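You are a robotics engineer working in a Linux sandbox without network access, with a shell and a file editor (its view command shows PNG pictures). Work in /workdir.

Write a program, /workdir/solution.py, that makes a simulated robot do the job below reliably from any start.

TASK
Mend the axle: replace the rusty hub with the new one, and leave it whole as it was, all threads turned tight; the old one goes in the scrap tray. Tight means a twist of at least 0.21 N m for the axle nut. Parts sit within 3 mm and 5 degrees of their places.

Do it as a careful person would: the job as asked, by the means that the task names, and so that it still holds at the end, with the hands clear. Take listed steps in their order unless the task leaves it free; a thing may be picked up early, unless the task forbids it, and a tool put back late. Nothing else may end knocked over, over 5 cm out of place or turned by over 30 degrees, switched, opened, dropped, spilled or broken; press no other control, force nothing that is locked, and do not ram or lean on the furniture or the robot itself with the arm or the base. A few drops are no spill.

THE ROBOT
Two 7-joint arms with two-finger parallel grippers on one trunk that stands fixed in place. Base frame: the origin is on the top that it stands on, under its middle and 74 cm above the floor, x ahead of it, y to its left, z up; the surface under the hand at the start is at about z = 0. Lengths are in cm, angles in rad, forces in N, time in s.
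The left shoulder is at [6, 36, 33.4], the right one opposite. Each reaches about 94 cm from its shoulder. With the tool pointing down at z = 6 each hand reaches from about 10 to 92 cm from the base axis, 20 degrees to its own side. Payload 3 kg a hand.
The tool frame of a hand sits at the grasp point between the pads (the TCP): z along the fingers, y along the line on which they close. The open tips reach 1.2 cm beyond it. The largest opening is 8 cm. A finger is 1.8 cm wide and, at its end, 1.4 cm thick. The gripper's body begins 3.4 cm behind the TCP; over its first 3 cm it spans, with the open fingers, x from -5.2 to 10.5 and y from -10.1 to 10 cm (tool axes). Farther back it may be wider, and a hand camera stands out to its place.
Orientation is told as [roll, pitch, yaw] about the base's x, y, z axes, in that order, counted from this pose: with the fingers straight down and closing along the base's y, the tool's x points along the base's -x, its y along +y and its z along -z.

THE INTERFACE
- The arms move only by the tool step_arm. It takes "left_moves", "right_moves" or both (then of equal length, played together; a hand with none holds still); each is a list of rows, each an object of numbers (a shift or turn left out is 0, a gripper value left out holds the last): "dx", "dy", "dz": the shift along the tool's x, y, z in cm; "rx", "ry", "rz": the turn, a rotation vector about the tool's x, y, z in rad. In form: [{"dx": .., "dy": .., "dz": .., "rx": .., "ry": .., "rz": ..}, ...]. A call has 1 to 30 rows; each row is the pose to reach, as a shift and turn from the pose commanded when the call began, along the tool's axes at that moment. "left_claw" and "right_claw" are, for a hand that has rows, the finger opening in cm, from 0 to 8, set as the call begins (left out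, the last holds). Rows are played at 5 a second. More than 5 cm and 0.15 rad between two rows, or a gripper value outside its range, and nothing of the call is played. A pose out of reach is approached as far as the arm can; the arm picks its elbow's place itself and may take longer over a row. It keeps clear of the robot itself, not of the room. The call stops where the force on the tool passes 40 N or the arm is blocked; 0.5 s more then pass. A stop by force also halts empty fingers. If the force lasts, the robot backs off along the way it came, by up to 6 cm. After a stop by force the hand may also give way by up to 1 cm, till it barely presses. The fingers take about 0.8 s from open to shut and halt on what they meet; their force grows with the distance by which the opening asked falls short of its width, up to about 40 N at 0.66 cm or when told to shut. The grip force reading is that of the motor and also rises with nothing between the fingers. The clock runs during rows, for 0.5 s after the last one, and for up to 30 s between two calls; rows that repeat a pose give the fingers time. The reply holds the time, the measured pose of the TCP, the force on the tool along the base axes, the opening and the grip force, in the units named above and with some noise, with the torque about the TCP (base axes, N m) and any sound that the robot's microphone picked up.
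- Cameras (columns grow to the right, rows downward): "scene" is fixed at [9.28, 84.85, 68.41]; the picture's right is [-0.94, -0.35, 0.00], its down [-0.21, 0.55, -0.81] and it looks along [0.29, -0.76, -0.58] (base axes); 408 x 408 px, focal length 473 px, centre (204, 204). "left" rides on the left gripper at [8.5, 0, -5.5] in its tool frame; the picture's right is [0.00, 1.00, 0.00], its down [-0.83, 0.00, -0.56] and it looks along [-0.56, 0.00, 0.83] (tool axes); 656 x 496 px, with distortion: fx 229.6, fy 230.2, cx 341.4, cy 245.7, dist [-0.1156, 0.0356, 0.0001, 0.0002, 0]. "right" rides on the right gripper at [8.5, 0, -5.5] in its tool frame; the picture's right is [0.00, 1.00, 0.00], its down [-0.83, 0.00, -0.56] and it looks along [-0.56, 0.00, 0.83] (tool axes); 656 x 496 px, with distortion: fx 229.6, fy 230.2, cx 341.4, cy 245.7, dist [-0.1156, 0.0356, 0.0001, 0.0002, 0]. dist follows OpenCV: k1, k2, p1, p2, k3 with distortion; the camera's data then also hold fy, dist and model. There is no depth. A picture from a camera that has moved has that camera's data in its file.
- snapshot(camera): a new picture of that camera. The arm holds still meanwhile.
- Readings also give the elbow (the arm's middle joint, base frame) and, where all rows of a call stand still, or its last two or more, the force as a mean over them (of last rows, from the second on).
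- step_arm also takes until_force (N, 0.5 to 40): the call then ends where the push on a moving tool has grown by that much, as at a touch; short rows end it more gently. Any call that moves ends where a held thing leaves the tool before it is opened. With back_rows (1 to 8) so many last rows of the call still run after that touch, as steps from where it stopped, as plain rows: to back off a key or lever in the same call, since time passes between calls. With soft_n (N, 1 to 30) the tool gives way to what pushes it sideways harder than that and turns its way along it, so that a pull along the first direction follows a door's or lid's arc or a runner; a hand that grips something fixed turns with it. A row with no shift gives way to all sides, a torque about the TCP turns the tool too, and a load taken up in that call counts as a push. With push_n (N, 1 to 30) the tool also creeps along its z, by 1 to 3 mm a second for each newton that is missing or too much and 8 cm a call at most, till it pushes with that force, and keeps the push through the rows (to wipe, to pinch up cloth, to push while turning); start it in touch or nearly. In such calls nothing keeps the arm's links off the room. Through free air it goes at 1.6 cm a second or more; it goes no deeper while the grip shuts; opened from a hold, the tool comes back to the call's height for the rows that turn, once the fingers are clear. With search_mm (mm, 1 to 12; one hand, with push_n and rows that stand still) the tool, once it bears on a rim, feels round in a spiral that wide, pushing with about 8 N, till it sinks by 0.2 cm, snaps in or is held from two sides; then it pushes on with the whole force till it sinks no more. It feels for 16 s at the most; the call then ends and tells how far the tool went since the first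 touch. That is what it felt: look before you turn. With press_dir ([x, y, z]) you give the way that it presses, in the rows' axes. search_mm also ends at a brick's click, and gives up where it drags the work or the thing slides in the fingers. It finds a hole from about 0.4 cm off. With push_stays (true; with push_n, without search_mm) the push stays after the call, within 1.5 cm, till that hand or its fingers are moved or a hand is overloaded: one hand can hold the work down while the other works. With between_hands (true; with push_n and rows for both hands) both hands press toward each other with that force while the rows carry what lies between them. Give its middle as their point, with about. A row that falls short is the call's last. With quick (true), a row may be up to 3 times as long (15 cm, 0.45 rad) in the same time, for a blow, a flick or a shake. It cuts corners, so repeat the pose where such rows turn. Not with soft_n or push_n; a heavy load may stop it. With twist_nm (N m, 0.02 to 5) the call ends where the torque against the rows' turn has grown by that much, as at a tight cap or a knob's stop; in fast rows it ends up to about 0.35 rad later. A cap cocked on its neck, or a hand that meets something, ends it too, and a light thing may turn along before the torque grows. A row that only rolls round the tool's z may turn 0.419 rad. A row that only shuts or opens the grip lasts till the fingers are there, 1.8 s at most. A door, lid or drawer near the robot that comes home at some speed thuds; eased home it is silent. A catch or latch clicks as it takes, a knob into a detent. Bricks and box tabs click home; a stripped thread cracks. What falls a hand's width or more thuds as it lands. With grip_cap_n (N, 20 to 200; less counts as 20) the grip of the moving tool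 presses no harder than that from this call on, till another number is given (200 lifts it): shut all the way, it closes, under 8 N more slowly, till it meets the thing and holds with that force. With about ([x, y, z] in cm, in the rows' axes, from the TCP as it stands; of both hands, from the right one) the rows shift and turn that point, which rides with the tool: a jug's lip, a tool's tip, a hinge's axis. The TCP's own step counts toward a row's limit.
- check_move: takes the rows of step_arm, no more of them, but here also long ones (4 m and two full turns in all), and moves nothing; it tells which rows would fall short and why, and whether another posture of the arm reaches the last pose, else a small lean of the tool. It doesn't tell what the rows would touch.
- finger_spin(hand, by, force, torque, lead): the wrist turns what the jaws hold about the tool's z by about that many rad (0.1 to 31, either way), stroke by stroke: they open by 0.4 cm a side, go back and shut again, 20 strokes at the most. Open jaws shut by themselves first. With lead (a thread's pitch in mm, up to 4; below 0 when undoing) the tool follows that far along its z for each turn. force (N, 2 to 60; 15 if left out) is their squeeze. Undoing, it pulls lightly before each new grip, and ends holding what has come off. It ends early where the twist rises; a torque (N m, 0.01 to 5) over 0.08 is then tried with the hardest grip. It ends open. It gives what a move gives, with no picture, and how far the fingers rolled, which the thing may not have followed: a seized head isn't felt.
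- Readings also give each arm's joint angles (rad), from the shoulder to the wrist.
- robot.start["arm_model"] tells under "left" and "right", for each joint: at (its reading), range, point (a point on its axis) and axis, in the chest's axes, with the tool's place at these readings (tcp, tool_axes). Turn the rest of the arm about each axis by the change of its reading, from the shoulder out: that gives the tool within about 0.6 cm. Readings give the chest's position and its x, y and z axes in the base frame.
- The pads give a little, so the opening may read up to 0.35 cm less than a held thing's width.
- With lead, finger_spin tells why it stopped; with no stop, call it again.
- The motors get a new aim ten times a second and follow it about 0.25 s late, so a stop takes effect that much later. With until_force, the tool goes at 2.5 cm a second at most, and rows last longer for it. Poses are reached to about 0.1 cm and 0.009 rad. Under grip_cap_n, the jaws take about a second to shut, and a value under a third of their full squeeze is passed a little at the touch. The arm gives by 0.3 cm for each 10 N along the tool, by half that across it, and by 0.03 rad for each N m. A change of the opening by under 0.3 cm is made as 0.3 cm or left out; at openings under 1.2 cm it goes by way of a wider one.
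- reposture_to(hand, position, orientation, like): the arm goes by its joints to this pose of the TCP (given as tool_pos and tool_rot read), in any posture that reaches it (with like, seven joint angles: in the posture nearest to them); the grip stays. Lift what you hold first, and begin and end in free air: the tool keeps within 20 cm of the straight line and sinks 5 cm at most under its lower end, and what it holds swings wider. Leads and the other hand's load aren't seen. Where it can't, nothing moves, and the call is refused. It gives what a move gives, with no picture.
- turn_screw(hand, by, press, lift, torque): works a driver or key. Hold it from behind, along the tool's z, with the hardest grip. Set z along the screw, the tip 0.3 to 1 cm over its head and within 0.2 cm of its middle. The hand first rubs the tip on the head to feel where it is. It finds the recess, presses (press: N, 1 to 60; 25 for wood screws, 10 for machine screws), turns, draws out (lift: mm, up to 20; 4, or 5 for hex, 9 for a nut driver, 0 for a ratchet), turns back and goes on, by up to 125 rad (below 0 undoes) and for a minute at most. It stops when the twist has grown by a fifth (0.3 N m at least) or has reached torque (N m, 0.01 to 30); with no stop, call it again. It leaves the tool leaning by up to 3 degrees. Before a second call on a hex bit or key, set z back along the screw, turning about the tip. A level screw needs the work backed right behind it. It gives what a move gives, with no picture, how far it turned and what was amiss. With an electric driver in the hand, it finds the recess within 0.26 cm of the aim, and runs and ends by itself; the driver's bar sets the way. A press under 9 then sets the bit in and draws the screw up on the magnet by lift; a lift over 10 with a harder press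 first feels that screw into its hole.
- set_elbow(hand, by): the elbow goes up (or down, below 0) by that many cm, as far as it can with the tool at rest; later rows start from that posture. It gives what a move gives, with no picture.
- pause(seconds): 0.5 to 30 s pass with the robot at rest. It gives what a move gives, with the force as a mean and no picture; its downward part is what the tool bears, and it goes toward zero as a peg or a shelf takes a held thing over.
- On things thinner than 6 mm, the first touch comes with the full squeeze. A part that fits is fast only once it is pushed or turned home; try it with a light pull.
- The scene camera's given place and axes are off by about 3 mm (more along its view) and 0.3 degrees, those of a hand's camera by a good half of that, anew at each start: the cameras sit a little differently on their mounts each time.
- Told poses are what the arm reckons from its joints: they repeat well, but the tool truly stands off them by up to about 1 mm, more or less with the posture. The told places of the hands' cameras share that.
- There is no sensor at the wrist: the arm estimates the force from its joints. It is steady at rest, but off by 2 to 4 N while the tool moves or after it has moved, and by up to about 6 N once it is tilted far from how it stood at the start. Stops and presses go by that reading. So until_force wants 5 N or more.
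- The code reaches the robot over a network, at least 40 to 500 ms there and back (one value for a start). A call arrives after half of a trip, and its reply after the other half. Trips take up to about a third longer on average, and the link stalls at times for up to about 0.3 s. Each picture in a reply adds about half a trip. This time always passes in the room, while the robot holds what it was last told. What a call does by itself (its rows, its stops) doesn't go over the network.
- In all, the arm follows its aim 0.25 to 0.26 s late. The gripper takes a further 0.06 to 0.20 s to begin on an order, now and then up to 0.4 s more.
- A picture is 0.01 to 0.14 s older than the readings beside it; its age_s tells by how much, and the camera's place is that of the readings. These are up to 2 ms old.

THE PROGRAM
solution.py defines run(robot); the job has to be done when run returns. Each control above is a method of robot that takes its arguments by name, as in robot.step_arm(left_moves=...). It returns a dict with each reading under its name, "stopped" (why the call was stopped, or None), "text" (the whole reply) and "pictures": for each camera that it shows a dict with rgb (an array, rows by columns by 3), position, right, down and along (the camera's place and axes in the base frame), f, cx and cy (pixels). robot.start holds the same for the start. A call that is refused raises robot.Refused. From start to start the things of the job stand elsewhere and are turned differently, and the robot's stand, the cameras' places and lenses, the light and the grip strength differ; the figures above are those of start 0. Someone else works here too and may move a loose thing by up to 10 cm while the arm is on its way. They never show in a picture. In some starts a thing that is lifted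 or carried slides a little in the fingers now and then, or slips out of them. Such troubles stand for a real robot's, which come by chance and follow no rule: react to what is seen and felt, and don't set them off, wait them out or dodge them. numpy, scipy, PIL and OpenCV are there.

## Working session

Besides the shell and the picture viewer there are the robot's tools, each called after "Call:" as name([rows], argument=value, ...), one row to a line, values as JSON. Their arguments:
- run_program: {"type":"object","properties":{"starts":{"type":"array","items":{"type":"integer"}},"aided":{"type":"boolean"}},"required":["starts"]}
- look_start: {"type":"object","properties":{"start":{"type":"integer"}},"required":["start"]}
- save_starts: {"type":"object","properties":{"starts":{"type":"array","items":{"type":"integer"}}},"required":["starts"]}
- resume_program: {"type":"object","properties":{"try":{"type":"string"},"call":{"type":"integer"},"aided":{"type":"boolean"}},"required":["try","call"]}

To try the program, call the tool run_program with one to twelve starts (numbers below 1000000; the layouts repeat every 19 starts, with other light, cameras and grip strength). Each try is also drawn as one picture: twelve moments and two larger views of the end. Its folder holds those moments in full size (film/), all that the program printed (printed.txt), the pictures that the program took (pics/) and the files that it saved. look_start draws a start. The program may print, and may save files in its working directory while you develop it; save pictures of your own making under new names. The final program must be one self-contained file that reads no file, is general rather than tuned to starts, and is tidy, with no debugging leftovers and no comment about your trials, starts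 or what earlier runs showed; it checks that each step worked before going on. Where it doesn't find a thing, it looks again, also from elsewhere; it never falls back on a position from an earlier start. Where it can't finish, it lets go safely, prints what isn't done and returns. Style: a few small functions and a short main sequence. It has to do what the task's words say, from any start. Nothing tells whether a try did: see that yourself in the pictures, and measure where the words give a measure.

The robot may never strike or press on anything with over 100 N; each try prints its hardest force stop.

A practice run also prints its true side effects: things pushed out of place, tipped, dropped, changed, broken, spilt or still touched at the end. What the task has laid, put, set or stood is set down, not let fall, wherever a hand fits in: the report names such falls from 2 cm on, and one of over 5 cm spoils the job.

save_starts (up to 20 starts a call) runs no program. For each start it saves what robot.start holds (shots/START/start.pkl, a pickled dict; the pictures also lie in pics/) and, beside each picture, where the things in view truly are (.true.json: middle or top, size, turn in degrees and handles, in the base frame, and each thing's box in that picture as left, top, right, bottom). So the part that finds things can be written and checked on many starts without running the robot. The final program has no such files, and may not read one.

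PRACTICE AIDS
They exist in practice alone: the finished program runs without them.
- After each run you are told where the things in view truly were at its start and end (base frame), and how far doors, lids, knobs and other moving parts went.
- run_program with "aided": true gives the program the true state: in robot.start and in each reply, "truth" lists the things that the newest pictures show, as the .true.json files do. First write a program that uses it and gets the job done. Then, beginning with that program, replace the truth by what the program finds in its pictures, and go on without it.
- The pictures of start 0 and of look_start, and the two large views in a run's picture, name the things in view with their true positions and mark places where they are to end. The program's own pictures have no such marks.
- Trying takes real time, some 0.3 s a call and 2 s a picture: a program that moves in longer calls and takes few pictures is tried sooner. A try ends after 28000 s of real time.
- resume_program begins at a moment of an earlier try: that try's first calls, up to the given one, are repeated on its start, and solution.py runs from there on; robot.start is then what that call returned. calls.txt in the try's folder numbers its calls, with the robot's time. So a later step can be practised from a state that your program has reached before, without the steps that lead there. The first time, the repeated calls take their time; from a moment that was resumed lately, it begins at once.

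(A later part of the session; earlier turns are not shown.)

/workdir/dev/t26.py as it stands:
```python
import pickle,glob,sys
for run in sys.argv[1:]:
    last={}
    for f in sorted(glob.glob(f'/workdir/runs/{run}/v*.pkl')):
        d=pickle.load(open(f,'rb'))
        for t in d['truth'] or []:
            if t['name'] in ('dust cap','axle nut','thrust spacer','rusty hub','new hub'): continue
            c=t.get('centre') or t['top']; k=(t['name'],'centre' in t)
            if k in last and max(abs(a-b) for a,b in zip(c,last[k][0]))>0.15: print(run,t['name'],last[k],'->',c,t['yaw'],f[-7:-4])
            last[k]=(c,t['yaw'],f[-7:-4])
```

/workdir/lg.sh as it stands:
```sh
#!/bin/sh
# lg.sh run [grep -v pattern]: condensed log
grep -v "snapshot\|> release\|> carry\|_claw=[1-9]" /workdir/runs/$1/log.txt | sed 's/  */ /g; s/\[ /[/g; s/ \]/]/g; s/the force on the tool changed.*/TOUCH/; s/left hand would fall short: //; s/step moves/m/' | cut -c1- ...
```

Call:
run_program(starts=[0,1,2,3,4,5,6,7,8,9,10,11], aided=true)

```text
start 0: the program ran to its end; ended at 1417 s after 643 calls; force stops 0; side effects: none; picture: runs/035_start0/film.png
truly, at the start (base frame, cm): new hub middle [38.3, 37.5, 2.6], turned 101.0 degrees; dust cap middle [35.0, 14.0, 13.7], turned -90.0 degrees; rusty hub middle [35.0, 14.0, 8.8], turned -90.0 degrees; scrap tray top [26.4, -10.0, 0.4], turned -105.0 degrees; wheel hub leaflet middle [62.7, 27.0, 13.3], turned -88.0 degrees
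truly, at the end (base frame, cm): new hub middle [38.3, 37.5, 2.6], turned 101.0 degrees; thrust spacer middle [35.0, 14.0, 11.9], turned -90.0 degrees; axle nut middle [51.4, -14.3, 0.7], turned -114.0 degrees; dust cap middle [47.5, -3.7, 2.2], turned 2.0 degrees; rusty hub middle [35.0, 14.0, 8.8], turned -90.0 degrees; rust loosener can middle [68.0, -29.0, 11.0], turned -110.0 degrees; scrap tray middle [26.4, -10.0, 1.8], turned -105.0 degrees; brake cleaner can middle [69.0, -38.0, 9.8], turned -78.0 degrees
cap 0 from 90 to 0 155s
cap 1 from 180 to 0 114s
nut 0 from 180 to 0 114s
nut 1 from 90 to 0 387s
nut: it is no longer there
nut: it is no longer there
nut 2 from 90 to 0 118s
nut 3 from 0 to 0 20s

start 1: the program ran to its end; ended at 780 s after 363 calls; force stops 0; side effects: none; picture: runs/035_start1/film.png
truly, at the start (base frame, cm): new hub middle [26.6, 41.8, 2.6], turned -60.0 degrees; dust cap middle [30.0, 9.0, 13.7], turned -90.0 degrees; rusty hub middle [30.0, 9.0, 8.8], turned -90.0 degrees; wheel hub leaflet middle [52.1, 39.7, 13.3], turned -86.0 degrees
truly, at the end (base frame, cm): 
cap 0 from 180 to 0 99s
cap 1 from 90 to 0 149s
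nut 0 from 0 to 0 18s
nut 1 from 180 to 180 18s
nut 2 from 0 to 0 20s
nut 3 from 0 to 0 22s

start 2: the program crashed; ended at 654 s after 281 calls; force stops 0; side effects: none; picture: runs/035_start2/film.png
truly, at the start (base frame, cm): new hub middle [39.6, 33.0, 2.6], turned -24.0 degrees; dust cap middle [35.0, 9.0, 13.7], turned -90.0 degrees; rusty hub middle [35.0, 9.0, 8.8], turned -90.0 degrees; scrap tray top [42.3, -19.9, 0.4], turned -56.0 degrees; wheel hub leaflet middle [62.2, 38.3, 13.3], turned -91.0 degrees; scrap tray middle [42.3, -19.9, 1.8], turned -56.0 degrees; rust loosener can middle [68.0, -34.0, 11.0], turned -110.0 degrees
truly, at the end (base frame, cm): new hub middle [39.6, 33.0, 2.6], turned -24.0 degrees; axle nut middle [21.8, 8.3, 0.7], turned -29.0 degrees; dust cap middle [52.2, 2.0, 2.2], turned -81.0 degrees; rusty hub middle [35.0, 9.0, 8.8], turned -90.0 degrees; scrap tray top [42.3, -19.9, 0.4], turned -56.0 degrees; washer fluid pitcher middle [7.0, 55.0, 7.5], turned -85.0 degrees; scrap tray middle [42.3, -19.9, 1.8], turned -56.0 degrees
cap 0 from 90 to 0 63s
cap: it is no longer there
cap 1 from 180 to 0 131s
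nut 0 from 0 to 0 17s
nut 1 from 0 to 0 18s
Traceback (most recent call last):
  File "solution.py", line 1304, in run
    try: _run(_Robot(robot))
         ~~~~^^^^^^^^^^^^^^^
  File "solution.py", line 1315, in _run
    job.take(name); spot = next(job.free_spots()); h = job.hand
    ~~~~~~~~^^^^^^
  File "solution.py", line 1285, in g
    try: r = f(self, *a, **k)
             ~^^^^^^^^^^^^^^^
  File "solution.py", line 1019, in take
    self.reach_for(name)
    ~~~~~~~~~~~~~~^^^^^^
  File "solution.py", line 998, in reach_for
    tool, manner = self.plan_grasp(name)
                   ~~~~~~~~~~~~~~~^^^^^^
  File "solution.py", line 988, in plan_grasp
    self.use(hand)
    ~~~~~~~~^^^^^^
  File "solution.py", line 862, in use
    self.travel(self.hand.rest)
    ~~~~~~~~~~~^^^^^^^^^^^^^^^^
  File "solution.py", line 1285, in g
    try: r = f(self, *a, **k)
             ~^^^^^^^^^^^^^^^
  File "solution.py", line 833, in travel
    hand.go(*raised[stride * (arch[0] == 0):-1:stride], *ending, step=3.5)
    ~~~~~~~^^^^^^^^^^^^^^^^^^^^^^^^^^^^^^^^^^^^^^^^^^^^^^^^^^^^^^^^^^^^^^^
  File "solution.py", line 509, in go
    if not self.play(path + path[-1:]):
           ~~~~~~~~~^^^^^^^^^^^^^^^^^^
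  File "solution.py", line 497, in play
    self.note(self.robot.step_arm(**self.moves(rows), **options))
              ~~~~~~~~~~~~~~~~~~~^^^^^^^^^^^^^^^^^^^^^^^^^^^^^^^
  File "solution.py", line 1253, in call
    r = hook(s._r, k, a) if hook else getattr(s._r, k)(**a)
                                      ~~~~~~~~~~~~~~~~^^^^^
  File "solution.py", line 1246, in call
    def call(**a): _S['n'] += 1; return getattr(s._r, k)(**a)
                                        ~~~~~~~~~~~~~~~~^^^^^
Refused: row 1 steps farther than a row can; nothing moved

start 3: the program ran to its end; ended at 103 s after 68 calls; force stops 0; side effects: none; picture: runs/035_start3/film.png
truly, at the start (base frame, cm): new hub middle [24.3, 32.6, 2.6], turned -122.0 degrees; dust cap middle [30.0, 9.0, 13.7], turned -90.0 degrees; rusty hub middle [30.0, 9.0, 8.8], turned -90.0 degrees; scrap tray top [41.4, -12.5, 0.4], turned -96.0 degrees; wheel hub leaflet middle [52.3, 32.8, 13.3], turned -85.0 degrees; scrap tray middle [41.4, -12.5, 1.8], turned -96.0 degrees; rust loosener can middle [63.0, -34.0, 11.0], turned -110.0 degrees
truly, at the end (base frame, cm): new hub middle [24.3, 32.6, 2.6], turned -122.0 degrees; thrust spacer middle [30.0, 9.0, 11.9], turned -90.0 degrees; axle nut middle [30.0, 9.0, 13.0], turned -90.0 degrees; dust cap middle [11.5, -14.2, 2.4], turned 117.0 degrees; rusty hub middle [30.0, 9.0, 8.8], turned -90.0 degrees; scrap tray top [41.4, -12.5, 0.4], turned -96.0 degrees; scrap tray middle [41.4, -12.5, 1.8], turned -96.0 degrees
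cap 0 FAILED the arm did not get there

start 4: the program ran to its end; ended at 976 s after 657 calls; force stops 0; side effects: none; picture: runs/035_start4/film.png
truly, at the start (base frame, cm): new hub middle [38.5, 22.7, 2.6], turned 46.0 degrees; dust cap middle [35.0, 4.0, 13.7], turned -90.0 degrees; rusty hub middle [35.0, 4.0, 8.8], turned -90.0 degrees; rust loosener can middle [68.0, -39.0, 11.0], turned -110.0 degrees; wheel hub leaflet middle [59.4, 27.6, 13.3], turned -88.0 degrees; brake cleaner can middle [69.0, -48.0, 9.8], turned -78.0 degrees; oil bottle middle [68.0, -69.0, 11.2], turned -82.0 degrees
truly, at the end (base frame, cm): new hub middle [38.5, 22.7, 2.6], turned 46.0 degrees; thrust spacer middle [35.0, 4.0, 11.9], turned -90.0 degrees; axle nut middle [35.0, 4.0, 13.0], turned -90.0 degrees; dust cap middle [44.0, -13.4, 2.2], turned 15.0 degrees; rusty hub middle [35.0, 4.0, 8.8], turned -90.0 degrees; scrap tray top [31.2, -23.7, 0.4], turned -58.0 degrees; scrap tray middle [31.2, -23.7, 1.8], turned -58.0 degrees; rust loosener can middle [68.0, -39.0, 11.0], turned -110.0 degrees
cap: it is no longer there
cap 0 from 180 to 0 395s
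cap: it is no longer there
cap 1 FAILED it did not work in several tries

start 5: the program ran to its end; ended at 642 s after 301 calls; force stops 0; side effects: none; picture: runs/035_start5/film.png
truly, at the start (base frame, cm): new hub middle [44.6, 18.3, 2.6], turned -105.0 degrees; dust cap middle [27.6, 6.4, 13.7], turned -135.0 degrees; rusty hub middle [27.6, 6.4, 8.8], turned -135.0 degrees; scrap tray top [24.2, -17.2, 0.4], turned -100.0 degrees; wheel hub leaflet middle [63.6, 4.7, 13.3], turned -133.0 degrees; washer fluid pitcher middle [40.3, 58.7, 7.5], turned -130.0 degrees
truly, at the end (base frame, cm): new hub middle [44.6, 18.3, 2.6], turned -105.0 degrees; thrust spacer middle [27.6, 6.4, 11.9], turned -135.0 degrees; axle nut middle [57.8, 33.3, 0.7], turned -44.0 degrees; dust cap middle [44.0, 35.9, 2.2], turned -140.0 degrees; rusty hub middle [27.6, 6.4, 8.8], turned -135.0 degrees; washer fluid pitcher middle [40.3, 58.7, 7.5], turned -130.0 degrees; wheel hub leaflet middle [64.9, 3.3, 13.3], turned -138.0 degrees; rust loosener can middle [20.5, -47.4, 11.0], turned -155.0 degrees; brake cleaner can middle [14.9, -54.4, 9.8], turned -123.0 degrees
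cap 0 from 180 to 0 94s
cap 1 from 180 to 0 98s
nut: it does not turn as it should (it turns too hard, or the strokes slip, at about 1.13 N m)
nut 0 from 0 to 0 16s
nut 1 FAILED it slipped out of the fingers

start 6: the program ran to its end; ended at 1107 s after 589 calls; force stops 0; side effects: none; picture: runs/035_start6/film.png
truly, at the start (base frame, cm): new hub middle [35.5, 29.2, 2.6], turned -89.0 degrees; dust cap middle [30.0, 9.0, 13.7], turned -90.0 degrees; rusty hub middle [30.0, 9.0, 8.8], turned -90.0 degrees; scrap tray top [25.2, -15.8, 0.4], turned -60.0 degrees; rust loosener can middle [63.0, -34.0, 11.0], turned -110.0 degrees; wheel hub leaflet middle [57.4, 33.7, 13.3], turned -96.0 degrees; brake cleaner can middle [64.0, -43.0, 9.8], turned -78.0 degrees; scrap tray middle [25.2, -15.8, 1.8], turned -60.0 degrees
truly, at the end (base frame, cm): new hub middle [35.5, 29.2, 2.6], turned -89.0 degrees; thrust spacer middle [30.0, 9.0, 11.9], turned -90.0 degrees; axle nut middle [49.9, -14.6, 0.7], turned 95.0 degrees; dust cap middle [47.4, -1.6, 2.2], turned 57.0 degrees; rusty hub middle [30.0, 9.0, 8.8], turned -90.0 degrees; rust loosener can middle [63.0, -34.0, 11.0], turned -110.0 degrees; scrap tray middle [25.2, -15.8, 1.8], turned -60.0 degrees; brake cleaner can middle [64.0, -43.0, 9.8], turned -78.0 degrees
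cap: the fingers did not get hold of it
cap 0 from 90 to 0 309s
cap 1 from 180 to 0 91s
nut: the arm was stopped (stopped in row 5 (left hand): the arm was blocked; the commanded pose is now the measured one)
nut: the arm was stopped (stopped in row 2 (left hand): the arm was blocked; the commanded pose is now the measured one)
nut: the arm was stopped (stopped in row 2 (left hand): the arm was blocked (hand on something outside); the commanded pose is now the measured one)
nut: the arm was stopped (stopped in row 2 (left hand): the arm was blocked (hand on something outside); the commanded pose is now the measured one)
nut: the arm was stopped (stopped in row 2 (left hand): the arm was blocked; the commanded pose is now the measured one)
nut: the arm was stopped (stopped in row 3 (left hand): the arm was blocked; the commanded pose is now the measured one)
nut 0 from 180 to 0 122s
nut 1 from 180 to 0 81s
nut 2 from 0 to 0 28s
nut 3 from 0 to 0 14s

start 7: the program ran to its end; ended at 226 s after 139 calls; force stops 0; side effects: none; picture: runs/035_start7/film.png
truly, at the start (base frame, cm): new hub middle [29.5, 34.3, 2.6], turned 39.0 degrees; dust cap middle [30.0, 9.0, 13.7], turned -90.0 degrees; rusty hub middle [30.0, 9.0, 8.8], turned -90.0 degrees; scrap tray top [35.9, -15.4, 0.4], turned -102.0 degrees; wheel hub leaflet middle [55.4, 32.7, 13.3], turned -94.0 degrees; rust loosener can middle [63.0, -34.0, 11.0], turned -110.0 degrees; scrap tray middle [35.9, -15.4, 1.8], turned -102.0 degrees; brake cleaner can middle [64.0, -43.0, 9.8], turned -78.0 degrees
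truly, at the end (base frame, cm): new hub middle [29.5, 34.3, 2.6], turned 39.0 degrees; axle nut middle [30.0, 9.0, 13.0], turned -90.0 degrees; dust cap middle [19.7, -11.7, 2.2], turned -158.0 degrees; rusty hub middle [30.0, 9.0, 8.8], turned -90.0 degrees; scrap tray top [35.9, -15.4, 0.4], turned -102.0 degrees; scrap tray middle [35.9, -15.4, 1.8], turned -102.0 degrees
cap: the arm did not get there
cap: the arm did not get there
cap: the arm did not get there
cap: the arm did not get there
cap: the arm did not get there
cap: the arm did not get there
cap: the arm did not get there
cap: the arm did not get there
cap: the arm did not get there
cap 0 FAILED it did not work in several tries

start 8: the program ran to its end; ended at 881 s after 493 calls; force stops 0; side effects: none; picture: runs/035_start8/film.png
truly, at the start (base frame, cm): new hub middle [17.5, 20.6, 2.6], turned 36.0 degrees; dust cap middle [35.0, 14.0, 13.7], turned -90.0 degrees; rusty hub middle [35.0, 14.0, 8.8], turned -90.0 degrees; wheel hub leaflet middle [61.5, 40.9, 13.3], turned -83.0 degrees; rust loosener can middle [68.0, -29.0, 11.0], turned -110.0 degrees
truly, at the end (base frame, cm): new hub middle [17.5, 20.6, 2.6], turned 36.0 degrees; thrust spacer middle [35.0, 14.0, 11.9], turned -90.0 degrees; axle nut middle [57.9, -0.8, 0.7], turned -55.0 degrees; dust cap middle [46.7, 9.9, 2.2], turned -39.0 degrees; rusty hub middle [35.0, 14.0, 8.8], turned -90.0 degrees; scrap tray top [32.5, -15.8, 0.4], turned -91.0 degrees; rust loosener can middle [68.0, -29.0, 11.0], turned -110.0 degrees; scrap tray middle [32.5, -15.8, 1.8], turned -91.0 degrees; brake cleaner can middle [69.0, -38.0, 9.8], turned -78.0 degrees
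cap: it is no longer there
cap: it is no longer there
cap 0 from 180 to 0 147s
cap: it is no longer there
cap: it is no longer there
cap 1 from 180 to 0 145s
nut 0 from 0 to 0 14s
nut 1 from 90 to 0 54s
nut 2 from 0 to 0 78s
nut 3 from 0 to 0 14s

start 9: the program ran to its end; ended at 122 s after 80 calls; force stops 0; side effects: none; picture: runs/035_start9/film.png
truly, at the start (base frame, cm): new hub middle [33.5, 40.9, 2.6], turned 100.0 degrees; dust cap middle [30.0, 19.0, 13.7], turned -90.0 degrees; rusty hub middle [30.0, 19.0, 8.8], turned -90.0 degrees; scrap tray top [19.9, -10.1, 0.4], turned -121.0 degrees; wheel hub leaflet middle [56.3, 30.8, 13.3], turned -89.0 degrees; rust loosener can middle [63.0, -24.0, 11.0], turned -110.0 degrees
truly, at the end (base frame, cm): new hub middle [33.5, 40.9, 2.6], turned 100.0 degrees; thrust spacer middle [30.0, 19.0, 11.8], turned -90.0 degrees; axle nut middle [30.0, 19.0, 13.0], turned -90.0 degrees; dust cap middle [37.4, 2.3, 2.2], turned -56.0 degrees; rusty hub middle [30.0, 19.0, 8.8], turned -90.0 degrees; scrap tray top [19.9, -10.1, 0.4], turned -121.0 degrees; scrap tray middle [19.9, -10.1, 1.8], turned -121.0 degrees; wheel hub leaflet middle [56.3, 30.8, 13.3], turned -89.0 degrees
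cap 0 FAILED the arm was stopped (stopped in row 11 (right hand): the arm was blocked; the commanded pose is now the measured one)

start 10: the program ran to its end; ended at 578 s after 241 calls; force stops 0; side effects: none; picture: runs/035_start10/film.png
truly, at the start (base frame, cm): new hub middle [15.7, 11.3, 2.6], turned 114.0 degrees; dust cap middle [35.0, 4.0, 13.7], turned -90.0 degrees; rusty hub middle [35.0, 4.0, 8.8], turned -90.0 degrees; scrap tray top [27.1, -25.7, 0.4], turned -72.0 degrees; rust loosener can middle [68.0, -39.0, 11.0], turned -110.0 degrees; brake cleaner can middle [69.0, -48.0, 9.8], turned -78.0 degrees; wheel hub leaflet middle [53.1, 39.7, 13.3], turned -76.0 degrees; oil bottle middle [68.0, -69.0, 11.2], turned -82.0 degrees
truly, at the end (base frame, cm): 
cap 0 from 180 to 0 93s
cap 1 from 180 to 0 93s
nut 0 FAILED it slipped out of the fingers

start 11: the program crashed; ended at 1111 s after 511 calls; force stops 0; side effects: none; picture: runs/035_start11/film.png
truly, at the start (base frame, cm): new hub middle [32.0, 32.1, 2.6], turned 7.0 degrees; dust cap middle [35.0, 14.0, 13.7], turned -90.0 degrees; rusty hub middle [35.0, 14.0, 8.8], turned -90.0 degrees; wheel hub leaflet middle [58.5, 48.4, 13.3], turned -89.0 degrees; rust loosener can middle [68.0, -29.0, 11.0], turned -110.0 degrees
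truly, at the end (base frame, cm): new hub middle [32.0, 32.1, 2.6], turned 7.0 degrees; thrust spacer middle [35.0, 14.0, 11.9], turned -90.0 degrees; axle nut middle [53.4, 7.8, 1.5], turned -128.0 degrees; dust cap middle [43.2, -3.4, 2.2], turned 17.0 degrees; rusty hub middle [35.0, 14.0, 8.8], turned -90.0 degrees; scrap tray top [24.1, -15.2, 0.4], turned -120.0 degrees; scrap tray middle [24.1, -15.2, 1.8], turned -120.0 degrees
cap: it is no longer there
cap: it is no longer there
cap: it is no longer there
cap: the fingers did not get hold of it
cap 0 from 90 to 0 286s
cap 1 from 180 to 0 112s
nut 0 from 90 to 0 219s
Traceback (most recent call last):
  File "solution.py", line 1304, in run
    try: _run(_Robot(robot))
         ~~~~^^^^^^^^^^^^^^^
  File "solution.py", line 1319, in _run
    job.bench[name] = h.pose; t0 = _S['t']; job.find(name); t1 = _S['truth'].get(name, {}).get('tilt')
                                            ~~~~~~~~^^^^^^
  File "solution.py", line 1285, in g
    try: r = f(self, *a, **k)
             ~^^^^^^^^^^^^^^^
  File "solution.py", line 972, in find
    close = self.look_round(spot + middle(name, pose()), radius_of(name))
  File "solution.py", line 1285, in g
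    try: r = f(self, *a, **k)
             ~^^^^^^^^^^^^^^^
  File "solution.py", line 893, in look_round
    self.travel(tool)
    ~~~~~~~~~~~^^^^^^
  File "solution.py", line 1285, in g
    try: r = f(self, *a, **k)
             ~^^^^^^^^^^^^^^^
  File "solution.py", line 833, in travel
    hand.go(*raised[stride * (arch[0] == 0):-1:stride], *ending, step=3.5)
    ~~~~~~~^^^^^^^^^^^^^^^^^^^^^^^^^^^^^^^^^^^^^^^^^^^^^^^^^^^^^^^^^^^^^^^
  File "solution.py", line 509, in go
    if not self.play(path + path[-1:]):
           ~~~~~~~~~^^^^^^^^^^^^^^^^^^
  File "solution.py", line 497, in play
    self.note(self.robot.step_arm(**self.moves(rows), **options))
              ~~~~~~~~~~~~~~~~~~~^^^^^^^^^^^^^^^^^^^^^^^^^^^^^^^
  File "solution.py", line 1253, in call
    r = hook(s._r, k, a) if hook else getattr(s._r, k)(**a)
                                      ~~~~~~~~~~~~~~~~^^^^^
  File "solution.py", line 1246, in call
    def call(**a): _S['n'] += 1; return getattr(s._r, k)(**a)
                                        ~~~~~~~~~~~~~~~~^^^^^
Refused: row 1 steps farther than a row can; nothing moved
```

```bash
cd /workdir && for s in 2 11; do echo "== $s"; ./lg.sh 035_start$s 200 | tail -9; done; echo == 3;  ./lg.sh 035_start3 200 | tail -16; echo == 7; ./lg.sh 035_start7 200 | awk '$1>=52 && $1<=92'; echo == 9;  ./lg.sh 035_start9 200 | tail -18
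```

```text
== 2
275 641.6 m=13 [21.96 8.53 9.14] [-0. 0. -1.24] F [-1. 0. -0.] op 8.01 q [0.9 -0.1 0.1 3. 0. 0.2 -0.2] 
278 647.3 m=22 [21.99 8.5 9.19] [0. 0. 2.64] F [-0. 3. -0.] op 8.01 q [1.1 -0.1 -0.1 3. -0. 0.2 -2.6] 
279 647.3 refines [22. 8.5 0.] 0.89/0 0.89/0 0.89/0 0.89/0 0.89/0 0.89/0 0.89/0 0.89/0 => 1.02 [21.88 8.23 0.68] 3
279 647.3 < find nut None at [21.88 8.23 0.68] yaw 32 tilt 0 ERR [0.08 -0.07 -0.02] true tilt 0 yaw -29.0 cpu 56
279 647.3 > take_off nut 
279 647.3 < take_off nut True at [21.88 8.23 0.68] yaw 32 tilt 0 ERR [0.08 -0.07 -0.02] true tilt 0 yaw -29.0 cpu 56
279 647.3 > take nut at [21.88 8.23 0.68] yaw 32 tilt 0 ERR [0.08 -0.07 -0.02] true tilt 0 yaw -29.0
280 654.1 m=24 [23.95 17.86 16.4] [0. 0. -2.84] F [-0. 3. 1.] op 8.01 q [-0.2 -1.7 1.4 3. 1.4 1.7 -2.9] left hand out of reach, approached as far as the arm can: ro 
281 654.1 END cpu 55.934962444
== 11
494 1081.4 m=13 [49.58 7.37 9.19] [-0. 0. 0.17] F [0. 0. 0.] op 8.0 q [1. 0.4 -0.3 2.3 0.3 0.5 0.6] 
497 1085.1 m=9 [50.53 10.68 9.16] [-0. 0. -0.73] F [-0. 0. -1.] op 8.0 
500 1090.4 m=17 [57.01 9.95 9.12] [-0. 0. -2.63] F [-0. 1. -0.] op 8.0 q [0.3 0.5 0.2 2.1 -0.1 0.6 -2.1] 
501 1090.4 refines [53.5 8. 0.] 0.68/90 0.68/90 0.47/90 0.46/90 0.49/90 0.33/46 0.28/45 0.25/28 => 0.71 [53.47 7.71 1.57] 3
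503 1098.7 m=17 [17.72 -13.94 9.57] [-0.01 0. 2.78] F [2. 2. -1.] op 8.0 q [0.8 0.4 0.5 2.3 -0.3 0.5 -1.9] 
504 1100.2 m=3 force=8 [17.73 -13.94 9.16] [-0.01 0. 2.78] F [1. 2. 0.] op 8.0 
507 1104.1 m=10 [20.91 -8.39 15.04] [0. -0.01 -2.6] F [-0. 2. -2.] op 8.0 
510 1110.0 m=24 [9.37 -13.49 18.1] [0. -0. -0.32] F [0. 2. -1.] op 8.0 q [1.1 0.1 0.4 2.4 -0.1 0.7 1.2] left hand out of reach, approached as far as the arm can: ro 
511 1110.0 END cpu 111.225600652
== 3
 50 76.2 m=12 force=8 [23.58 -8.02 2.64] [-0.01 0.01 -0.99] F [1. 0. 0.] op 7.45 
 51 76.2 measure cap True m=0.69 at [23.56 -8.03 2.1] yaw -11 tilt 0 ERR [0.06 0.07 -0.1] true tilt 0 yaw -101.0
 52 78.3 m=1 _claw=0 [23.59 -8.01 2.65] [-0.01 0.01 -0.99] F [1. 0. 0.] op 4.54 
 53 79.3 m=2 [23.58 -7.99 4.16] [-0.01 0.01 -0.99] F [0. 0. -1.] op 4.54 
 54 83.7 m=15 [23.53 -8. 9.17] [-0. 0. -2.66] F [-0. -0. -1.] op 4.54 q [0.4 0.4 0.8 2.5 -0.6 0.5 -1.1] 
 55 86.1 m=9 [23.46 -8.05 9.27] [0. 0.95 -2.65] F [1. 3. -1.] op 4.54 
 55 86.1 PRACTICE DROP cap [23.46 -8.05 9.27]
 57 88.9 m=5 [23.46 -8.04 13.18] [0. 0.5 -2.66] F [1. 1. -1.] op 7.05 
 57 88.9 > find cap 
 60 93.5 m=14 [24.35 -10.36 25.99] [0. 0.6 -1.19] F [-1. 1. -1.] op 7.99 q [0.7 0.3 0.5 1.8 -0.1 1.6 0.1] 
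 63 100.0 m=17 [3.3 -11.89 18.11] [-0. 0. -0.27] F [1. 0. 1.] op 7.99 q [0.1 0.5 1.5 2.4 -0.7 0.8 1.8] 
 64 101.0 set_ by=20 [3.31 -11.89 18.08] [-0. 0. -0.27] F [1. 1. 1.] op 7.99 q [0.1 0.5 1.5 2.4 -0.7 0.8 1.8] 
 67 102.3 m=8 [3.33 -11.91 23.2] [-0. 0. -0.27] F [0. 1. 0.] op 7.99 left hand out of reach, approached as far as the arm can: ro 
 67 102.3 SETBACK the arm did not get there
 68 103.2 m=3 [3.34 -11.9 23.29] [-0. 0. -0.27] F [1. 1. 1.] op 7.99 left hand out of reach, approached as far as the arm can: ro 
 68 103.2 END cpu 14.692440368
== 7
 52 84.9 measure cap True m=0.69 at [20.05 -8.01 2.17] yaw -34 tilt 0 ERR [0.05 -0.11 -0.03] true tilt 0 yaw -123.0
 53 87.2 m=1 _claw=0 [20.07 -8.03 2.69] [-0. 0. -1.38] F [-2. 1. 0.] op 4.55 
 54 88.4 m=2 [20.03 -7.97 4.18] [-0. 0. -1.38] F [-1. 0. -1.] op 4.55 
 55 90.8 m=5 [19.99 -7.96 9.25] [-0. 0. -1.39] F [-1. 0. -1.] op 4.55 
 56 94.0 m=12 [20.02 -7.97 9.26] [0.02 1.21 -1.37] F [-0. -2. -3.] op 4.55 
 56 94.0 PRACTICE DROP cap [20.02 -7.97 9.26]
 58 97.4 m=7 [20.02 -7.95 13.26] [-0. 0.5 -1.39] F [-1. -1. -2.] op 7.03 
 58 97.4 > find cap 
 61 100.8 m=6 [20.82 -10.35 26.] [-0. 0.59 -1.26] F [-2. -1. -2.] op 8.01 
 64 105.3 m=12 [17.13 -13.2 11.41] [-0. -0. -0.59] F [-0. 1. -0.] op 8.01 
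 67 108.4 m=9 [20.21 -11.5 11.43] [-0. 0. -1.49] F [-2. 0. 1.] op 8.01 
 70 113.1 m=17 [24.42 -16.53 11.46] [-0. 0. 2.88] F [-1. -0. -1.] op 8.01 q [0.4 0.5 0.8 2.2 -0.6 0.7 -1.8] 
 71 114.6 set_ by=20 [24.39 -16.53 11.45] [0. 0. 2.88] F [-2. 0. -0.] op 8.01 q [0.8 0.4 0.5 2.2 -0.3 0.6 -1.9] 
 72 114.6 refines [20.5 -15.5 0.] 0.58/0 0.57/180 0.24/90 0.23/90 0.23/90 0.54/8 0.51/11 0.52/12 => 0.71 [20.63 -15.7 2.23] 3
 72 114.6 < find cap None at [20.63 -15.7 2.23] yaw -0 tilt 180 ERR [0.03 -0.1 0.03] true tilt 180 yaw 124.0 cpu 19
 72 114.6 > take_off cap 
 72 114.6 > take cap at [20.63 -15.7 2.23] yaw -0 tilt 180 ERR [0.03 -0.1 0.03] true tilt 180 yaw 124.0
 75 121.9 m=7 [20.64 -15.67 14.14] [0. 0.6 -3.14] F [-1. -0. -2.] op 7.49 
 76 125.9 m=16 force=8 [20.63 -15.68 7.58] [0. 0.6 -3.14] F [-2. -1. -1.] op 7.49 q [1.3 0.4 0.1 2.2 -1.1 0.7 -0.8] 
 77 125.9 measure cap True m=0.81 at [20.53 -15.68 2.43] yaw -0 tilt 180 ERR [-0.07 -0.08 0.23] true tilt 180 yaw 124.0
 78 127.5 m=2 [20.55 -15.74 7.78] [-0. 0.6 -3.14] F [-1. -1. -0.] op 7.49 
 79 130.7 m=12 force=8 [20.53 -15.68 2.85] [-0. 0.6 -3.14] F [-2. -1. -1.] op 7.49 
 80 130.7 measure cap True m=0.75 at [20.56 -15.7 2.47] yaw -0 tilt 180 ERR [-0.04 -0.1 0.27] true tilt 180 yaw 124.0
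 81 132.9 m=1 _claw=0 [20.53 -15.68 2.86] [-0.01 0.6 -3.14] F [-2. -0. -0.] op 4.69 
 82 134.0 m=2 [20.53 -15.71 4.37] [-0.01 0.6 -3.14] F [-1. -1. -1.] op 4.69 
 82 134.0 > set_down cap 
 84 139.8 m=19 [20.03 -7.64 12.75] [-0. -0.4 -1.77] F [-1. 1. -0.] op 4.69 q [0.1 0.2 1.1 2.7 0.5 -0. -1.] 
 85 144.4 m=19 force=8 [20.07 -7.68 4.71] [-0. -0.4 -1.77] F [-1. 2. 1.] op 4.69 q [0.5 0.5 0.7 2.7 0.4 -0.3 -1.1] 
 86 145.9 set_ by=20 [20.06 -7.69 4.72] [-0. -0.4 -1.77] F [-0. 1. -0.] op 4.69 q [0.6 0.5 0.6 2.7 -0. -0.3 -0.7] 
 87 145.9 grip cap True e=0.78 change [-0.09 0.02 0.02 -0. -0.01 -0.] at [20.03 -8.1 4.52] yaw 79 tilt 122 ERR [0.03 0.1 0.12] true tilt 122 yaw -171.0
 88 147.6 m=2 [20. -7.62 4.39] [0. -0.39 -1.77] F [0. 1. -0.] op 4.69 
 89 150.0 m=14 force=8 [20. -7.58 3.27] [0. -0.39 -1.77] F [-1. 1. 1.] op 4.69 q [0.6 0.5 0.5 2.7 -0. -0.3 -0.7] TOUCH
 91 152.9 m=5 [19.99 -7.59 9.7] [0. -0.39 -1.77] F [0. 1. -0.] op 6.26 
 91 152.9 > check cap 
 92 152.9 measure cap False m=0.00 at [19.96 -7.98 2.33] yaw -11 tilt 90 ERR [0.36 3.72 0.13] true tilt 180 yaw -158.0
 92 152.9 > find cap 
== 9
 58 91.2 > set_down cap 
 60 95.5 stepR moves=14 [37.53 2.48 4.21] [-0.01 -0. 1.38] F [1. 1. -0.] op 4.54 q [0.6 0.4 0.2 2.4 -0.3 0.3 -0.3] 
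 61 95.5 grip cap True e=0.79 change [-0.09 -0.08 0.02 -0. -0.01 -0.] at [37.61 2.56 3.62] yaw 34 tilt 1 ERR [0.11 0.16 -0.08] true tilt 0 yaw -56.0
 62 96.7 stepR moves=2 [37.51 2.41 3.95] [-0. 0.01 1.38] F [0. 1. -1.] op 4.54 
 63 99.0 stepR moves=14 force=8 [37.48 2.5 2.82] [-0. 0.01 1.38] F [-1. 1. 1.] op 4.54 q [0.7 0.5 0.2 2.4 -0.3 0.3 -0.3] TOUCH
 65 101.3 stepR moves=4 [37.42 2.43 7.81] [-0. 0.01 1.38] F [0. 0. 0.] op 6.14 
 65 101.3 > check cap 
 65 101.3 > find cap 
 68 104.6 stepR moves=8 [39.15 4.4 26.01] [0. 0.59 0.88] F [0. -0. -1.] op 7.99 
 71 109.3 stepR moves=12 [33.56 1.75 11.43] [0. -0. 0.18] F [1. 0. -1.] op 7.99 
 74 111.9 stepR moves=9 [35.66 -1.06 11.47] [0. 0.01 1.09] F [-1. 1. 1.] op 7.99 
 77 116.1 stepR moves=17 [41.44 1.81 11.49] [-0.01 -0. 2.99] F [1. 1. -0.] op 7.99 q [0.3 0.3 0.5 2.3 -0.3 0.5 -2.] 
 78 116.1 refines [37.5 2.5 0.] 0.66/0 0.54/180 0.23/90 0.23/90 0.22/90 0.58/7 0.58/8 0.60/0 => 0.67 [37.52 2.36 2.22] 3
 78 116.1 < find cap None at [37.52 2.36 2.22] yaw 0 tilt 0 ERR [0.12 0.06 0.02] true tilt 0 yaw -56.0 cpu 20
 78 116.1 > check cap 
 79 116.1 measure cap True m=0.62 at [37.43 2.38 2.17] yaw 0 tilt 0 ERR [0.03 0.08 -0.03] true tilt 0 yaw -56.0
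 80 122.2 stepR moves=9 [41.44 1.89 26.03] [0. -0. 2.98] F [1. 0. -1.] op 7.99 
 80 122.2 END cpu 19.680314384
```

```bash
cd /workdir && ./lg.sh 035_start9 260 | awk '$1>=30 && $1<=58' | tail -16; grep -n "SETBACK" runs/035_start9/log.txt; tail -3 runs/035_start9/calls.txt; echo == 7; ./lg.sh 035_start7 200 | awk '$1>92 && $1<=116'; echo == 6; ./lg.sh 035_start6 230 | grep -B7 -A3 "SETBACK the arm was" | head -50; echo == 5; ./lg.sh 035_start5 200 | grep -B9 -A3 "SETBACK it does not turn"; python3 dev/t26.py $(ls runs | grep 035_)
```

```text
 46 74.4 stepR moves=4 [37.38 2.43 7.83] [-0. 0.01 1.37] F [-0. 1. -1.] op 6.26 
 46 74.4 > check cap 
 47 74.4 measure cap True m=0.68 at [37.47 2.4 2.18] yaw 11 tilt 0 ERR [0.07 0.1 -0.02] true tilt 0 yaw -79.0
 47 74.4 < take_off cap True at [37.47 2.4 2.18] yaw 11 tilt 0 ERR [0.07 0.1 -0.02] true tilt 0 yaw -79.0 cpu 12
 47 74.4 > take cap at [37.47 2.4 2.18] yaw 11 tilt 0 ERR [0.07 0.1 -0.02] true tilt 0 yaw -79.0
 50 77.5 stepR moves=5 [37.43 2.39 7.56] [0.01 0. 0.98] F [-0. 1. 1.] op 7.46 
 51 77.5 measure cap True m=0.69 at [37.46 2.39 2.24] yaw 11 tilt 0 ERR [0.06 0.09 0.04] true tilt 0 yaw -79.0
 52 80.7 stepR moves=12 force=8 [37.5 2.38 2.79] [0.01 0. 0.98] F [2. 1. -0.] op 7.46 
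 53 80.7 measure cap True m=0.66 at [37.49 2.41 2.21] yaw 11 tilt 0 ERR [0.09 0.11 0.01] true tilt 0 yaw -79.0
 54 82.7 stepR moves=1 _claw=0 [37.5 2.37 2.79] [0.01 0. 0.98] F [2. 1. -0.] op 4.54 
 55 83.7 stepR moves=2 [37.49 2.41 4.28] [0.01 0. 0.98] F [1. 0. 1.] op 4.54 
 56 87.4 stepR moves=12 [37.48 2.49 8.85] [-0. 0. 2.26] F [1. -0. -1.] op 4.54 
 57 90.3 stepR moves=11 [37.44 2.51 8.92] [-0.01 1.13 2.25] F [-0. -2. -2.] op 4.54 the arm was blocked; the commanded pose is now the measured 
 57 90.3 > recover cap 
 58 91.2 stepR moves=2 [37.47 2.55 10.37] [-0.01 1.13 2.25] F [-1. -1. -2.] op 4.54 
 58 91.2 > set_down cap 
78 116.2 s snapshot
79 119.6 s snapshot
80 122.2 s step_arm
== 7
 95 158.0 m=13 [21.24 -8.27 26.06] [0. 0.6 -1.24] F [-0. -2. -2.] op 7.98 q [0.5 0.3 0.8 1.9 -0.2 1.6 0.2] 
 98 162.5 m=12 [15.45 -11.64 11.99] [-0. 0. -0.1] F [-0. 0. -1.] op 7.98 
 99 163.8 m=3 force=8 [15.48 -11.65 11.52] [-0. 0. -0.1] F [-2. -0. -1.] op 7.98 
102 169.1 m=18 [21.15 -8.36 11.46] [0. 0. -2.] F [-1. -1. 1.] op 7.98 q [0.3 0.3 0.9 2.5 -0.5 0.5 -0.4] 
105 173.1 m=13 [23.42 -13.05 11.47] [-0. 0. 2.88] F [-1. 0. -1.] op 7.98 q [0.2 0.6 1. 2.3 -0.8 0.7 -1.6] 
106 174.7 set_ by=20 [23.33 -12.99 11.43] [-0. -0. 2.89] F [-1. 0. -1.] op 7.98 q [0.6 0.3 0.6 2.3 -0.3 0.6 -1.9] 
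107 174.7 refines [19.5 -12. 0.] 0.61/0 0.57/180 0.21/90 0.18/90 0.23/90 0.61/8 0.53/14 0.55/10 => 0.70 [19.63 -11.71 2.23] 3
107 174.7 < find cap None at [19.63 -11.71 2.23] yaw -0 tilt 180 ERR [0.03 -0.01 0.03] true tilt 180 yaw -158.0 cpu 25
107 174.7 < take_off cap False at [19.63 -11.71 2.23] yaw -0 tilt 180 ERR [0.03 -0.01 0.03] true tilt 180 yaw -158.0 cpu 25
107 174.7 > take_off cap 
107 174.7 > take cap at [19.63 -11.71 2.23] yaw -0 tilt 180 ERR [0.03 -0.01 0.03] true tilt 180 yaw -158.0
110 182.3 m=12 [20.37 -11.96 17.33] [0.01 0.73 -2.86] F [-2. -0. -2.] op 7.49 left hand out of reach, approached as far as the arm can: ro 
111 187.6 m=23 force=8 [20.32 -11.9 7.5] [0.01 0.73 -2.86] F [-2. -1. -0.] op 7.49 q [1.2 0.5 0.3 2.2 -1.1 1. -0.5] 
112 187.6 measure cap True m=0.82 at [19.52 -11.65 1.89] yaw -0 tilt 180 ERR [-0.08 0.05 -0.31] true tilt 180 yaw -158.0
113 189.5 m=3 [19.52 -11.65 7.21] [-0.01 0.9 -2.75] F [-2. -1. -2.] op 7.49 
114 192.6 m=12 force=8 [19.51 -11.57 2.27] [-0.01 0.9 -2.75] F [-3. -3. -2.] op 7.49 
115 192.6 measure cap True m=0.78 at [19.6 -11.69 2.15] yaw -0 tilt 180 ERR [-0. 0.01 -0.05] true tilt 180 yaw -158.0
116 194.2 m=2 [19.57 -11.63 2.57] [-0.01 0.9 -2.75] F [-2. -2. -2.] op 7.49 
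== 6
418 854.3 grip nut True e=0.96 change [0.03 0.04 0.05 0.01 0.01 0.] at [37.5 58.43 2.54] yaw -101 tilt 15 ERR [-0. 0.13 0.04] true tilt 16 yaw 140.0
419 855.7 m=2 [37.49 58.7 2.3] [-0. 0.89 1.36] F [1. -1. 4.] op 3.35 
420 857.7 m=14 force=8 [37.54 58.74 1.44] [-0. 0.89 1.37] F [3. 0. 4.] op 3.35 q [1.8 -0.7 -2.7 2.2 0.1 1.1 0.4] TOUCH
422 860.0 m=3 [37.49 58.65 5.42] [-0. 0.89 1.37] F [0. 1. 3.] op 4.95 
422 860.0 > check nut 
422 860.0 > find nut 
425 862.9 m=11 [37.09 57.53 17.53] [0.01 0.93 1.36] F [1. 2. 5.] op 8.0 the arm was blocked; the commanded pose is now the measured 
425 862.9 SETBACK the arm was stopped (stopped in row 5 (left hand): the arm was blocked; the commanded pose is now the measured one)
425 862.9 > recover nut 
426 864.0 m=2 [36.96 57.33 17.81] [0.01 0.94 1.36] F [1. -0. 4.] op 8.0 
426 864.0 > check nut 
426 864.0 > find nut 
428 865.1 m=8 [36.87 57.15 18.13] [0.01 0.95 1.36] F [1. 0. 4.] op 8.0 the arm was blocked; the commanded pose is now the measured 
428 865.1 SETBACK the arm was stopped (stopped in row 2 (left hand): the arm was blocked; the commanded pose is now the measured one)
428 865.1 > recover nut 
429 866.1 m=2 [36.79 56.89 18.5] [0.02 0.96 1.37] F [1. 2. 4.] op 8.0 
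429 866.1 > check nut 
429 866.1 > find nut 
431 867.2 m=8 [36.72 56.68 18.9] [0.02 0.96 1.36] F [1. 1. 4.] op 8.0 the arm was blocked (hand on something outside); the command
431 867.2 SETBACK the arm was stopped (stopped in row 2 (left hand): the arm was blocked (hand on something outside); the commanded pose is now the measured one)
431 867.2 > recover nut 
432 868.2 m=2 [36.58 56.45 19.24] [0.02 0.97 1.36] F [1. 1. 4.] op 8.0 
432 868.2 > check nut 
432 868.2 > find nut 
434 869.3 m=7 [36.51 56.21 19.69] [0.03 0.98 1.36] F [1. 1. 4.] op 8.0 the arm was blocked (hand on something outside); the command
434 869.3 SETBACK the arm was stopped (stopped in row 2 (left hand): the arm was blocked (hand on something outside); the commanded pose is now the measured one)
434 869.3 > recover nut 
435 870.3 m=2 [36.42 55.97 20.13] [0.03 0.99 1.36] F [2. 1. 4.] op 8.0 
436 871.2 m=7 [36.4 55.85 20.46] [0.03 0.99 1.36] F [2. 0. 3.] op 8.0 the arm was blocked; the commanded pose is now the measured 
436 871.2 SETBACK the arm was stopped (stopped in row 2 (left hand): the arm was blocked; the commanded pose is now the measured one)
436 871.2 > recover nut 
437 872.2 m=2 [36.41 55.8 20.86] [0.03 0.99 1.36] F [2. -0. 2.] op 8.0 
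438 873.4 m=7 [36.34 55.86 24.97] [0.03 0.98 1.36] F [2. 0. 3.] op 8.0 the arm was blocked; the commanded pose is now the measured 
438 873.4 SETBACK the arm was stopped (stopped in row 3 (left hand): the arm was blocked; the commanded pose is now the measured one)
438 873.4 > recover nut 
439 874.4 m=2 [36.34 55.85 25.49] [0.03 0.98 1.36] F [2. 1. 3.] op 8.0 
439 874.4 > check nut 
== 5
214 308.4 axle [27.61 6.28 -0.03] [-0.01 -0.03 0.02] 
214 308.4 measure nut True m=0.69 at [27.6 6.32 12.96] yaw -75 tilt 0 ERR [-0. -0.08 -0.04] true tilt 0 yaw -135.0
215 310.6 m=6 [27.6 6.37 18.46] [0.01 -0. -1.83] F [1. -1. 1.] op 5.75 
216 313.6 m=12 force=8 [27.59 6.33 13.62] [0.01 -0. -1.83] F [0. -2. -0.] op 5.75 
217 313.6 axle [27.6 6.28 -0.03] [-0.01 0. 0.] 
217 313.6 measure nut True m=0.78 at [27.62 6.36 13.] yaw -75 tilt 0 ERR [0.02 -0.04 0.] true tilt 0 yaw -135.0
219 389.4 fing by=-25 [27.6 6.43 13.92] [0. -0.01 1.5] F [-0. -2. -0.] op 4.56 q [-0.1 -0.3 1.2 2.8 0.5 0.5 2.1] fingers rolled: -15.9 
220 452.9 fing by=-25 [27.61 6.3 14.17] [0.01 0. 1.5] F [1. -1. 0.] op 4.56 q [-0. -0.3 1.1 2.8 0.5 0.5 2.1] fingers rolled: -12.566 
221 528.6 fing by=-25 [27.61 6.56 14.38] [-0. 0. -1.52] F [0. -1. 1.] op 4.66 q [0.4 -0.2 0.6 2.8 0.2 0.5 -0.7] fingers rolled: -9.582 it turns too hard, or the strokes slip, at about 1.13 N m
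221 528.6 SETBACK it does not turn as it should (it turns too hard, or the strokes slip, at about 1.13 N m)
221 528.6 > recover nut 
223 531.0 m=4 [27.55 6.55 18.42] [-0. 0. -1.52] F [1. -1. -0.] op 6.26 
223 531.0 > check nut 
035_start5 wheel hub leaflet ([63.6, 4.7, 13.3], -133.0, '254') -> [64.9, 3.3, 13.3] -138.0 264
```

```bash
cd /workdir && cat > ev.sh <<'E'
#!/bin/sh
# ev.sh run: grasps, set-downs and finds
grep "SETBACK\|PRACTICE\|< find\|False\|_claw=0 \|grip \|repo " /workdir/runs/$1/log.txt | grep -v "< take_off\|< put_on" | sed 's/  */ /g; s/\[ /[/g; s/ \]/]/g; s/ cpu [0-9]*$//; s/true tilt/T/; s/ yaw [-0-9.]*//g; s/^ *\([0-9]*\) [0-9.]* /\1 /; s/step\(R*\) moves=1 _claw=0/GRASP\1/; s/ F \[.*\] op/ op/; s/ change \[[^]]*\]//; s/ None at//' | cut -c1-${2:-110}
E
chmod +x ev.sh; ./ev.sh 035_start4 | sed -n 3,75p
```

```text
53 GRASP [46.5 -10.95 2.69] [-0. 0. -1.38] op 4.54 
56 PRACTICE DROP cap [46.5 -11.05 9.86]
72 < find cap [42.85 -17.91 2.36] tilt 180 ERR [-0.05 -0.01 0.16] T 180
84 GRASP [42.8 -17.91 2.58] [-0. 0.3 -2.75] op 4.57 
88 grip cap True e=0.91 at [46.54 -10.94 4.52] tilt 141 ERR [-0.06 -0.04 0.02] T 140
93 measure cap False m=0.04 at [46.55 -11.03 2.14] tilt 180 ERR [1.15 2.27 -0.06] T 180
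106 < find cap [45.47 -13.37 2.22] tilt 180 ERR [0.07 -0.07 0.02] T 180
115 GRASP [45.46 -13.3 2.47] [-0. 0.6 -0.39] op 4.66 
120 grip cap True e=0.84 at [46.52 -11. 4.64] tilt 123 ERR [-0.08 0. 0.04] T 123
125 measure cap False m=0.01 at [46.55 -10.98 2.35] tilt 90 ERR [2.45 1.72 0.15] T 180
138 < find cap [44.14 -12.7 2.24] tilt 180 ERR [0.04 0. 0.04] T 180
146 GRASP [44.13 -12.64 2.48] [-0. 0.6 0.] op 4.69 
151 grip cap True e=0.85 at [46.45 -10.95 4.59] tilt 123 ERR [-0.05 0.05 -0.01] T 123
156 measure cap False m=0.01 at [46.54 -10.98 2.33] tilt 90 ERR [2.74 2.62 0.13] T 180
169 < find cap [43.83 -13.64 2.24] tilt 180 ERR [0.03 -0.04 0.04] T 180
178 GRASP [43.77 -13.62 2.86] [-0. 0.6 -0.01] op 4.61 
182 grip cap True e=0.81 at [46.4 -10.92 4.56] tilt 122 ERR [0.1 0.08 0.16] T 123
187 measure cap False m=0.00 at [46.54 -11.04 2.33] tilt 90 ERR [2.64 2.56 0.13] T 180
200 < find cap [43.96 -13.63 2.26] tilt 180 ERR [0.06 -0.03 0.06] T 180
208 GRASP [43.94 -13.54 2.46] [0. 0.6 0.01] op 4.57 
213 grip cap True e=0.80 at [46.47 -10.96 4.57] tilt 123 ERR [-0.03 0.04 0.07] T 123
218 measure cap False m=0.00 at [46.54 -11. 2.33] tilt 90 ERR [3.04 1.4 0.13] T 180
231 < find cap [43.49 -12.4 2.37] tilt 180 ERR [-0.01 0. 0.17] T 180
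239 GRASP [43.55 -12.47 2.48] [0. 0.6 -0.] op 4.62 
243 grip cap True e=0.82 at [46.4 -10.9 4.62] tilt 122 ERR [0. -0. 0.02] T 122
248 measure cap False m=0.00 at [46.6 -11.02 2.33] tilt 90 ERR [3.4 1.48 0.13] T 180
261 < find cap [43.27 -12.49 2.23] tilt 180 ERR [0.07 0.01 0.03] T 180
270 GRASP [43.28 -12.42 2.61] [0.01 0.6 0.] op 4.66 
275 grip cap True e=0.83 at [46.48 -11.01 4.62] tilt 122 ERR [-0.02 -0.01 0.02] T 122
280 measure cap False m=0.17 at [46.53 -11. 2.33] tilt 90 ERR [-1.77 -0.2 0.03] T 89
293 < find cap [48.38 -10.76 2.35] tilt 90 ERR [0.08 0.04 0.05] T 89
297 measure cap False m=0.28 at [48.38 -10.76 2.35] tilt 90 ERR [0.08 0.04 0.05] T 89
297 SETBACK it is no longer there
309 GRASP [48.67 -10.64 2.37] [0. 0.9 -2.7] op 4.59 
313 grip cap False e=0.14 at [46.52 -11.02 4.17] tilt 16 ERR [0.12 0.08 -0.33] T 16
330 < find cap [48. -10.74 2.15] tilt 0 ERR [-0. 0.06 -0.05] T 0
338 GRASP [47.98 -10.76 2.66] [0.01 -0. -0.79] op 4.69 
341 PRACTICE DROP cap [46.52 -10.97 11.04]
356 < find cap [43.92 -19.99 2.39] tilt 180 ERR [-0.08 0.01 0.19] T 180
363 GRASP [43.95 -19.98 2.79] [0.01 0.6 0.39] op 4.69 
369 grip cap True e=0.84 at [46.33 -11. 4.61] tilt 123 ERR [0.13 0.1 0.11] T 123
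374 measure cap False m=0.11 at [46.61 -11. 2.35] tilt 90 ERR [1.51 2.3 0.15] T 180
387 < find cap [45.06 -13.26 2.38] tilt 180 ERR [-0.04 0.04 0.18] T 180
395 GRASP [45.05 -13.26 2.82] [-0. 0.6 -0.4] op 4.57 
400 grip cap True e=0.83 at [46.45 -11.03 4.57] tilt 123 ERR [0.15 0.07 0.07] T 123
405 measure cap False m=0.01 at [46.59 -10.97 2.35] tilt 90 ERR [1.79 2.53 0.15] T 180
418 < find cap [44.83 -13.5 2.23] tilt 180 ERR [0.03 -0. 0.03] T 180
427 GRASP [44.75 -13.41 2.89] [0. 0.6 0.] op 4.62 
431 grip cap True e=0.84 at [46.44 -11.03 4.54] tilt 122 ERR [0.14 0.07 0.14] T 123
436 measure cap False m=0.01 at [46.52 -11.04 2.33] tilt 90 ERR [3.02 2.66 0.13] T 180
449 < find cap [43.56 -13.71 2.25] tilt 180 ERR [0.06 -0.01 0.05] T 180
458 GRASP [43.62 -13.59 2.6] [-0.01 0.6 -0.] op 4.62 
463 grip cap True e=0.83 at [46.54 -11.03 4.52] tilt 123 ERR [-0.06 -0.03 0.02] T 123
468 measure cap False m=0.18 at [46.55 -10.99 2.33] tilt 90 ERR [1.65 1.31 0.13] T 180
481 < find cap [44.93 -12.37 2.24] tilt 180 ERR [0.03 -0.07 0.04] T 180
488 GRASP [44.87 -12.38 2.45] [-0. 0.6 -0.4] op 4.66 
492 grip cap True e=0.84 at [46.52 -10.95 4.57] tilt 123 ERR [0.02 0.05 0.07] T 123
497 measure cap False m=0.00 at [46.56 -11.03 2.35] tilt 90 ERR [2.66 2.67 0.15] T 180
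510 < find cap [43.91 -13.64 2.4] tilt 180 ERR [0.01 0.06 0.2] T 180
518 GRASP [43.94 -13.65 2.5] [0. 0.6 0.] op 4.69 
523 grip cap True e=0.86 at [46.46 -10.91 4.61] tilt 123 ERR [-0.04 0.09 0.11] T 123
528 measure cap False m=0.03 at [46.53 -11.04 2.33] tilt 90 ERR [1.93 2.16 0.13] T 180
541 < find cap [44.59 -13.26 2.27] tilt 180 ERR [-0.01 -0.06 0.07] T 180
549 GRASP [44.62 -13.22 2.53] [0.01 0.6 0.] op 4.54 
554 grip cap True e=0.77 at [46.46 -10.93 4.54] tilt 123 ERR [0.06 0.07 0.04] T 123
559 measure cap False m=0.00 at [46.53 -11.06 2.33] tilt 90 ERR [3.13 1.54 0.13] T 180
572 < find cap [43.4 -12.57 2.23] tilt 180 ERR [-0. 0.03 0.03] T 180
580 GRASP [43.42 -12.56 2.5] [0. 0.6 0.] op 4.66 
585 grip cap True e=0.86 at [46.44 -10.94 4.54] tilt 123 ERR [-0.06 -0.04 0.04] T 123
590 measure cap False m=0.10 at [46.57 -11.01 2.33] tilt 90 ERR [1.97 0.99 0.13] T 180
603 < find cap [44.57 -11.97 2.22] tilt 180 ERR [-0.03 0.03 0.02] T 180
607 measure cap False m=0.00 at [44.57 -11.97 2.22] tilt 180 ERR [-3.13 6.03 0.02] T 180
607 SETBACK it is no longer there
```

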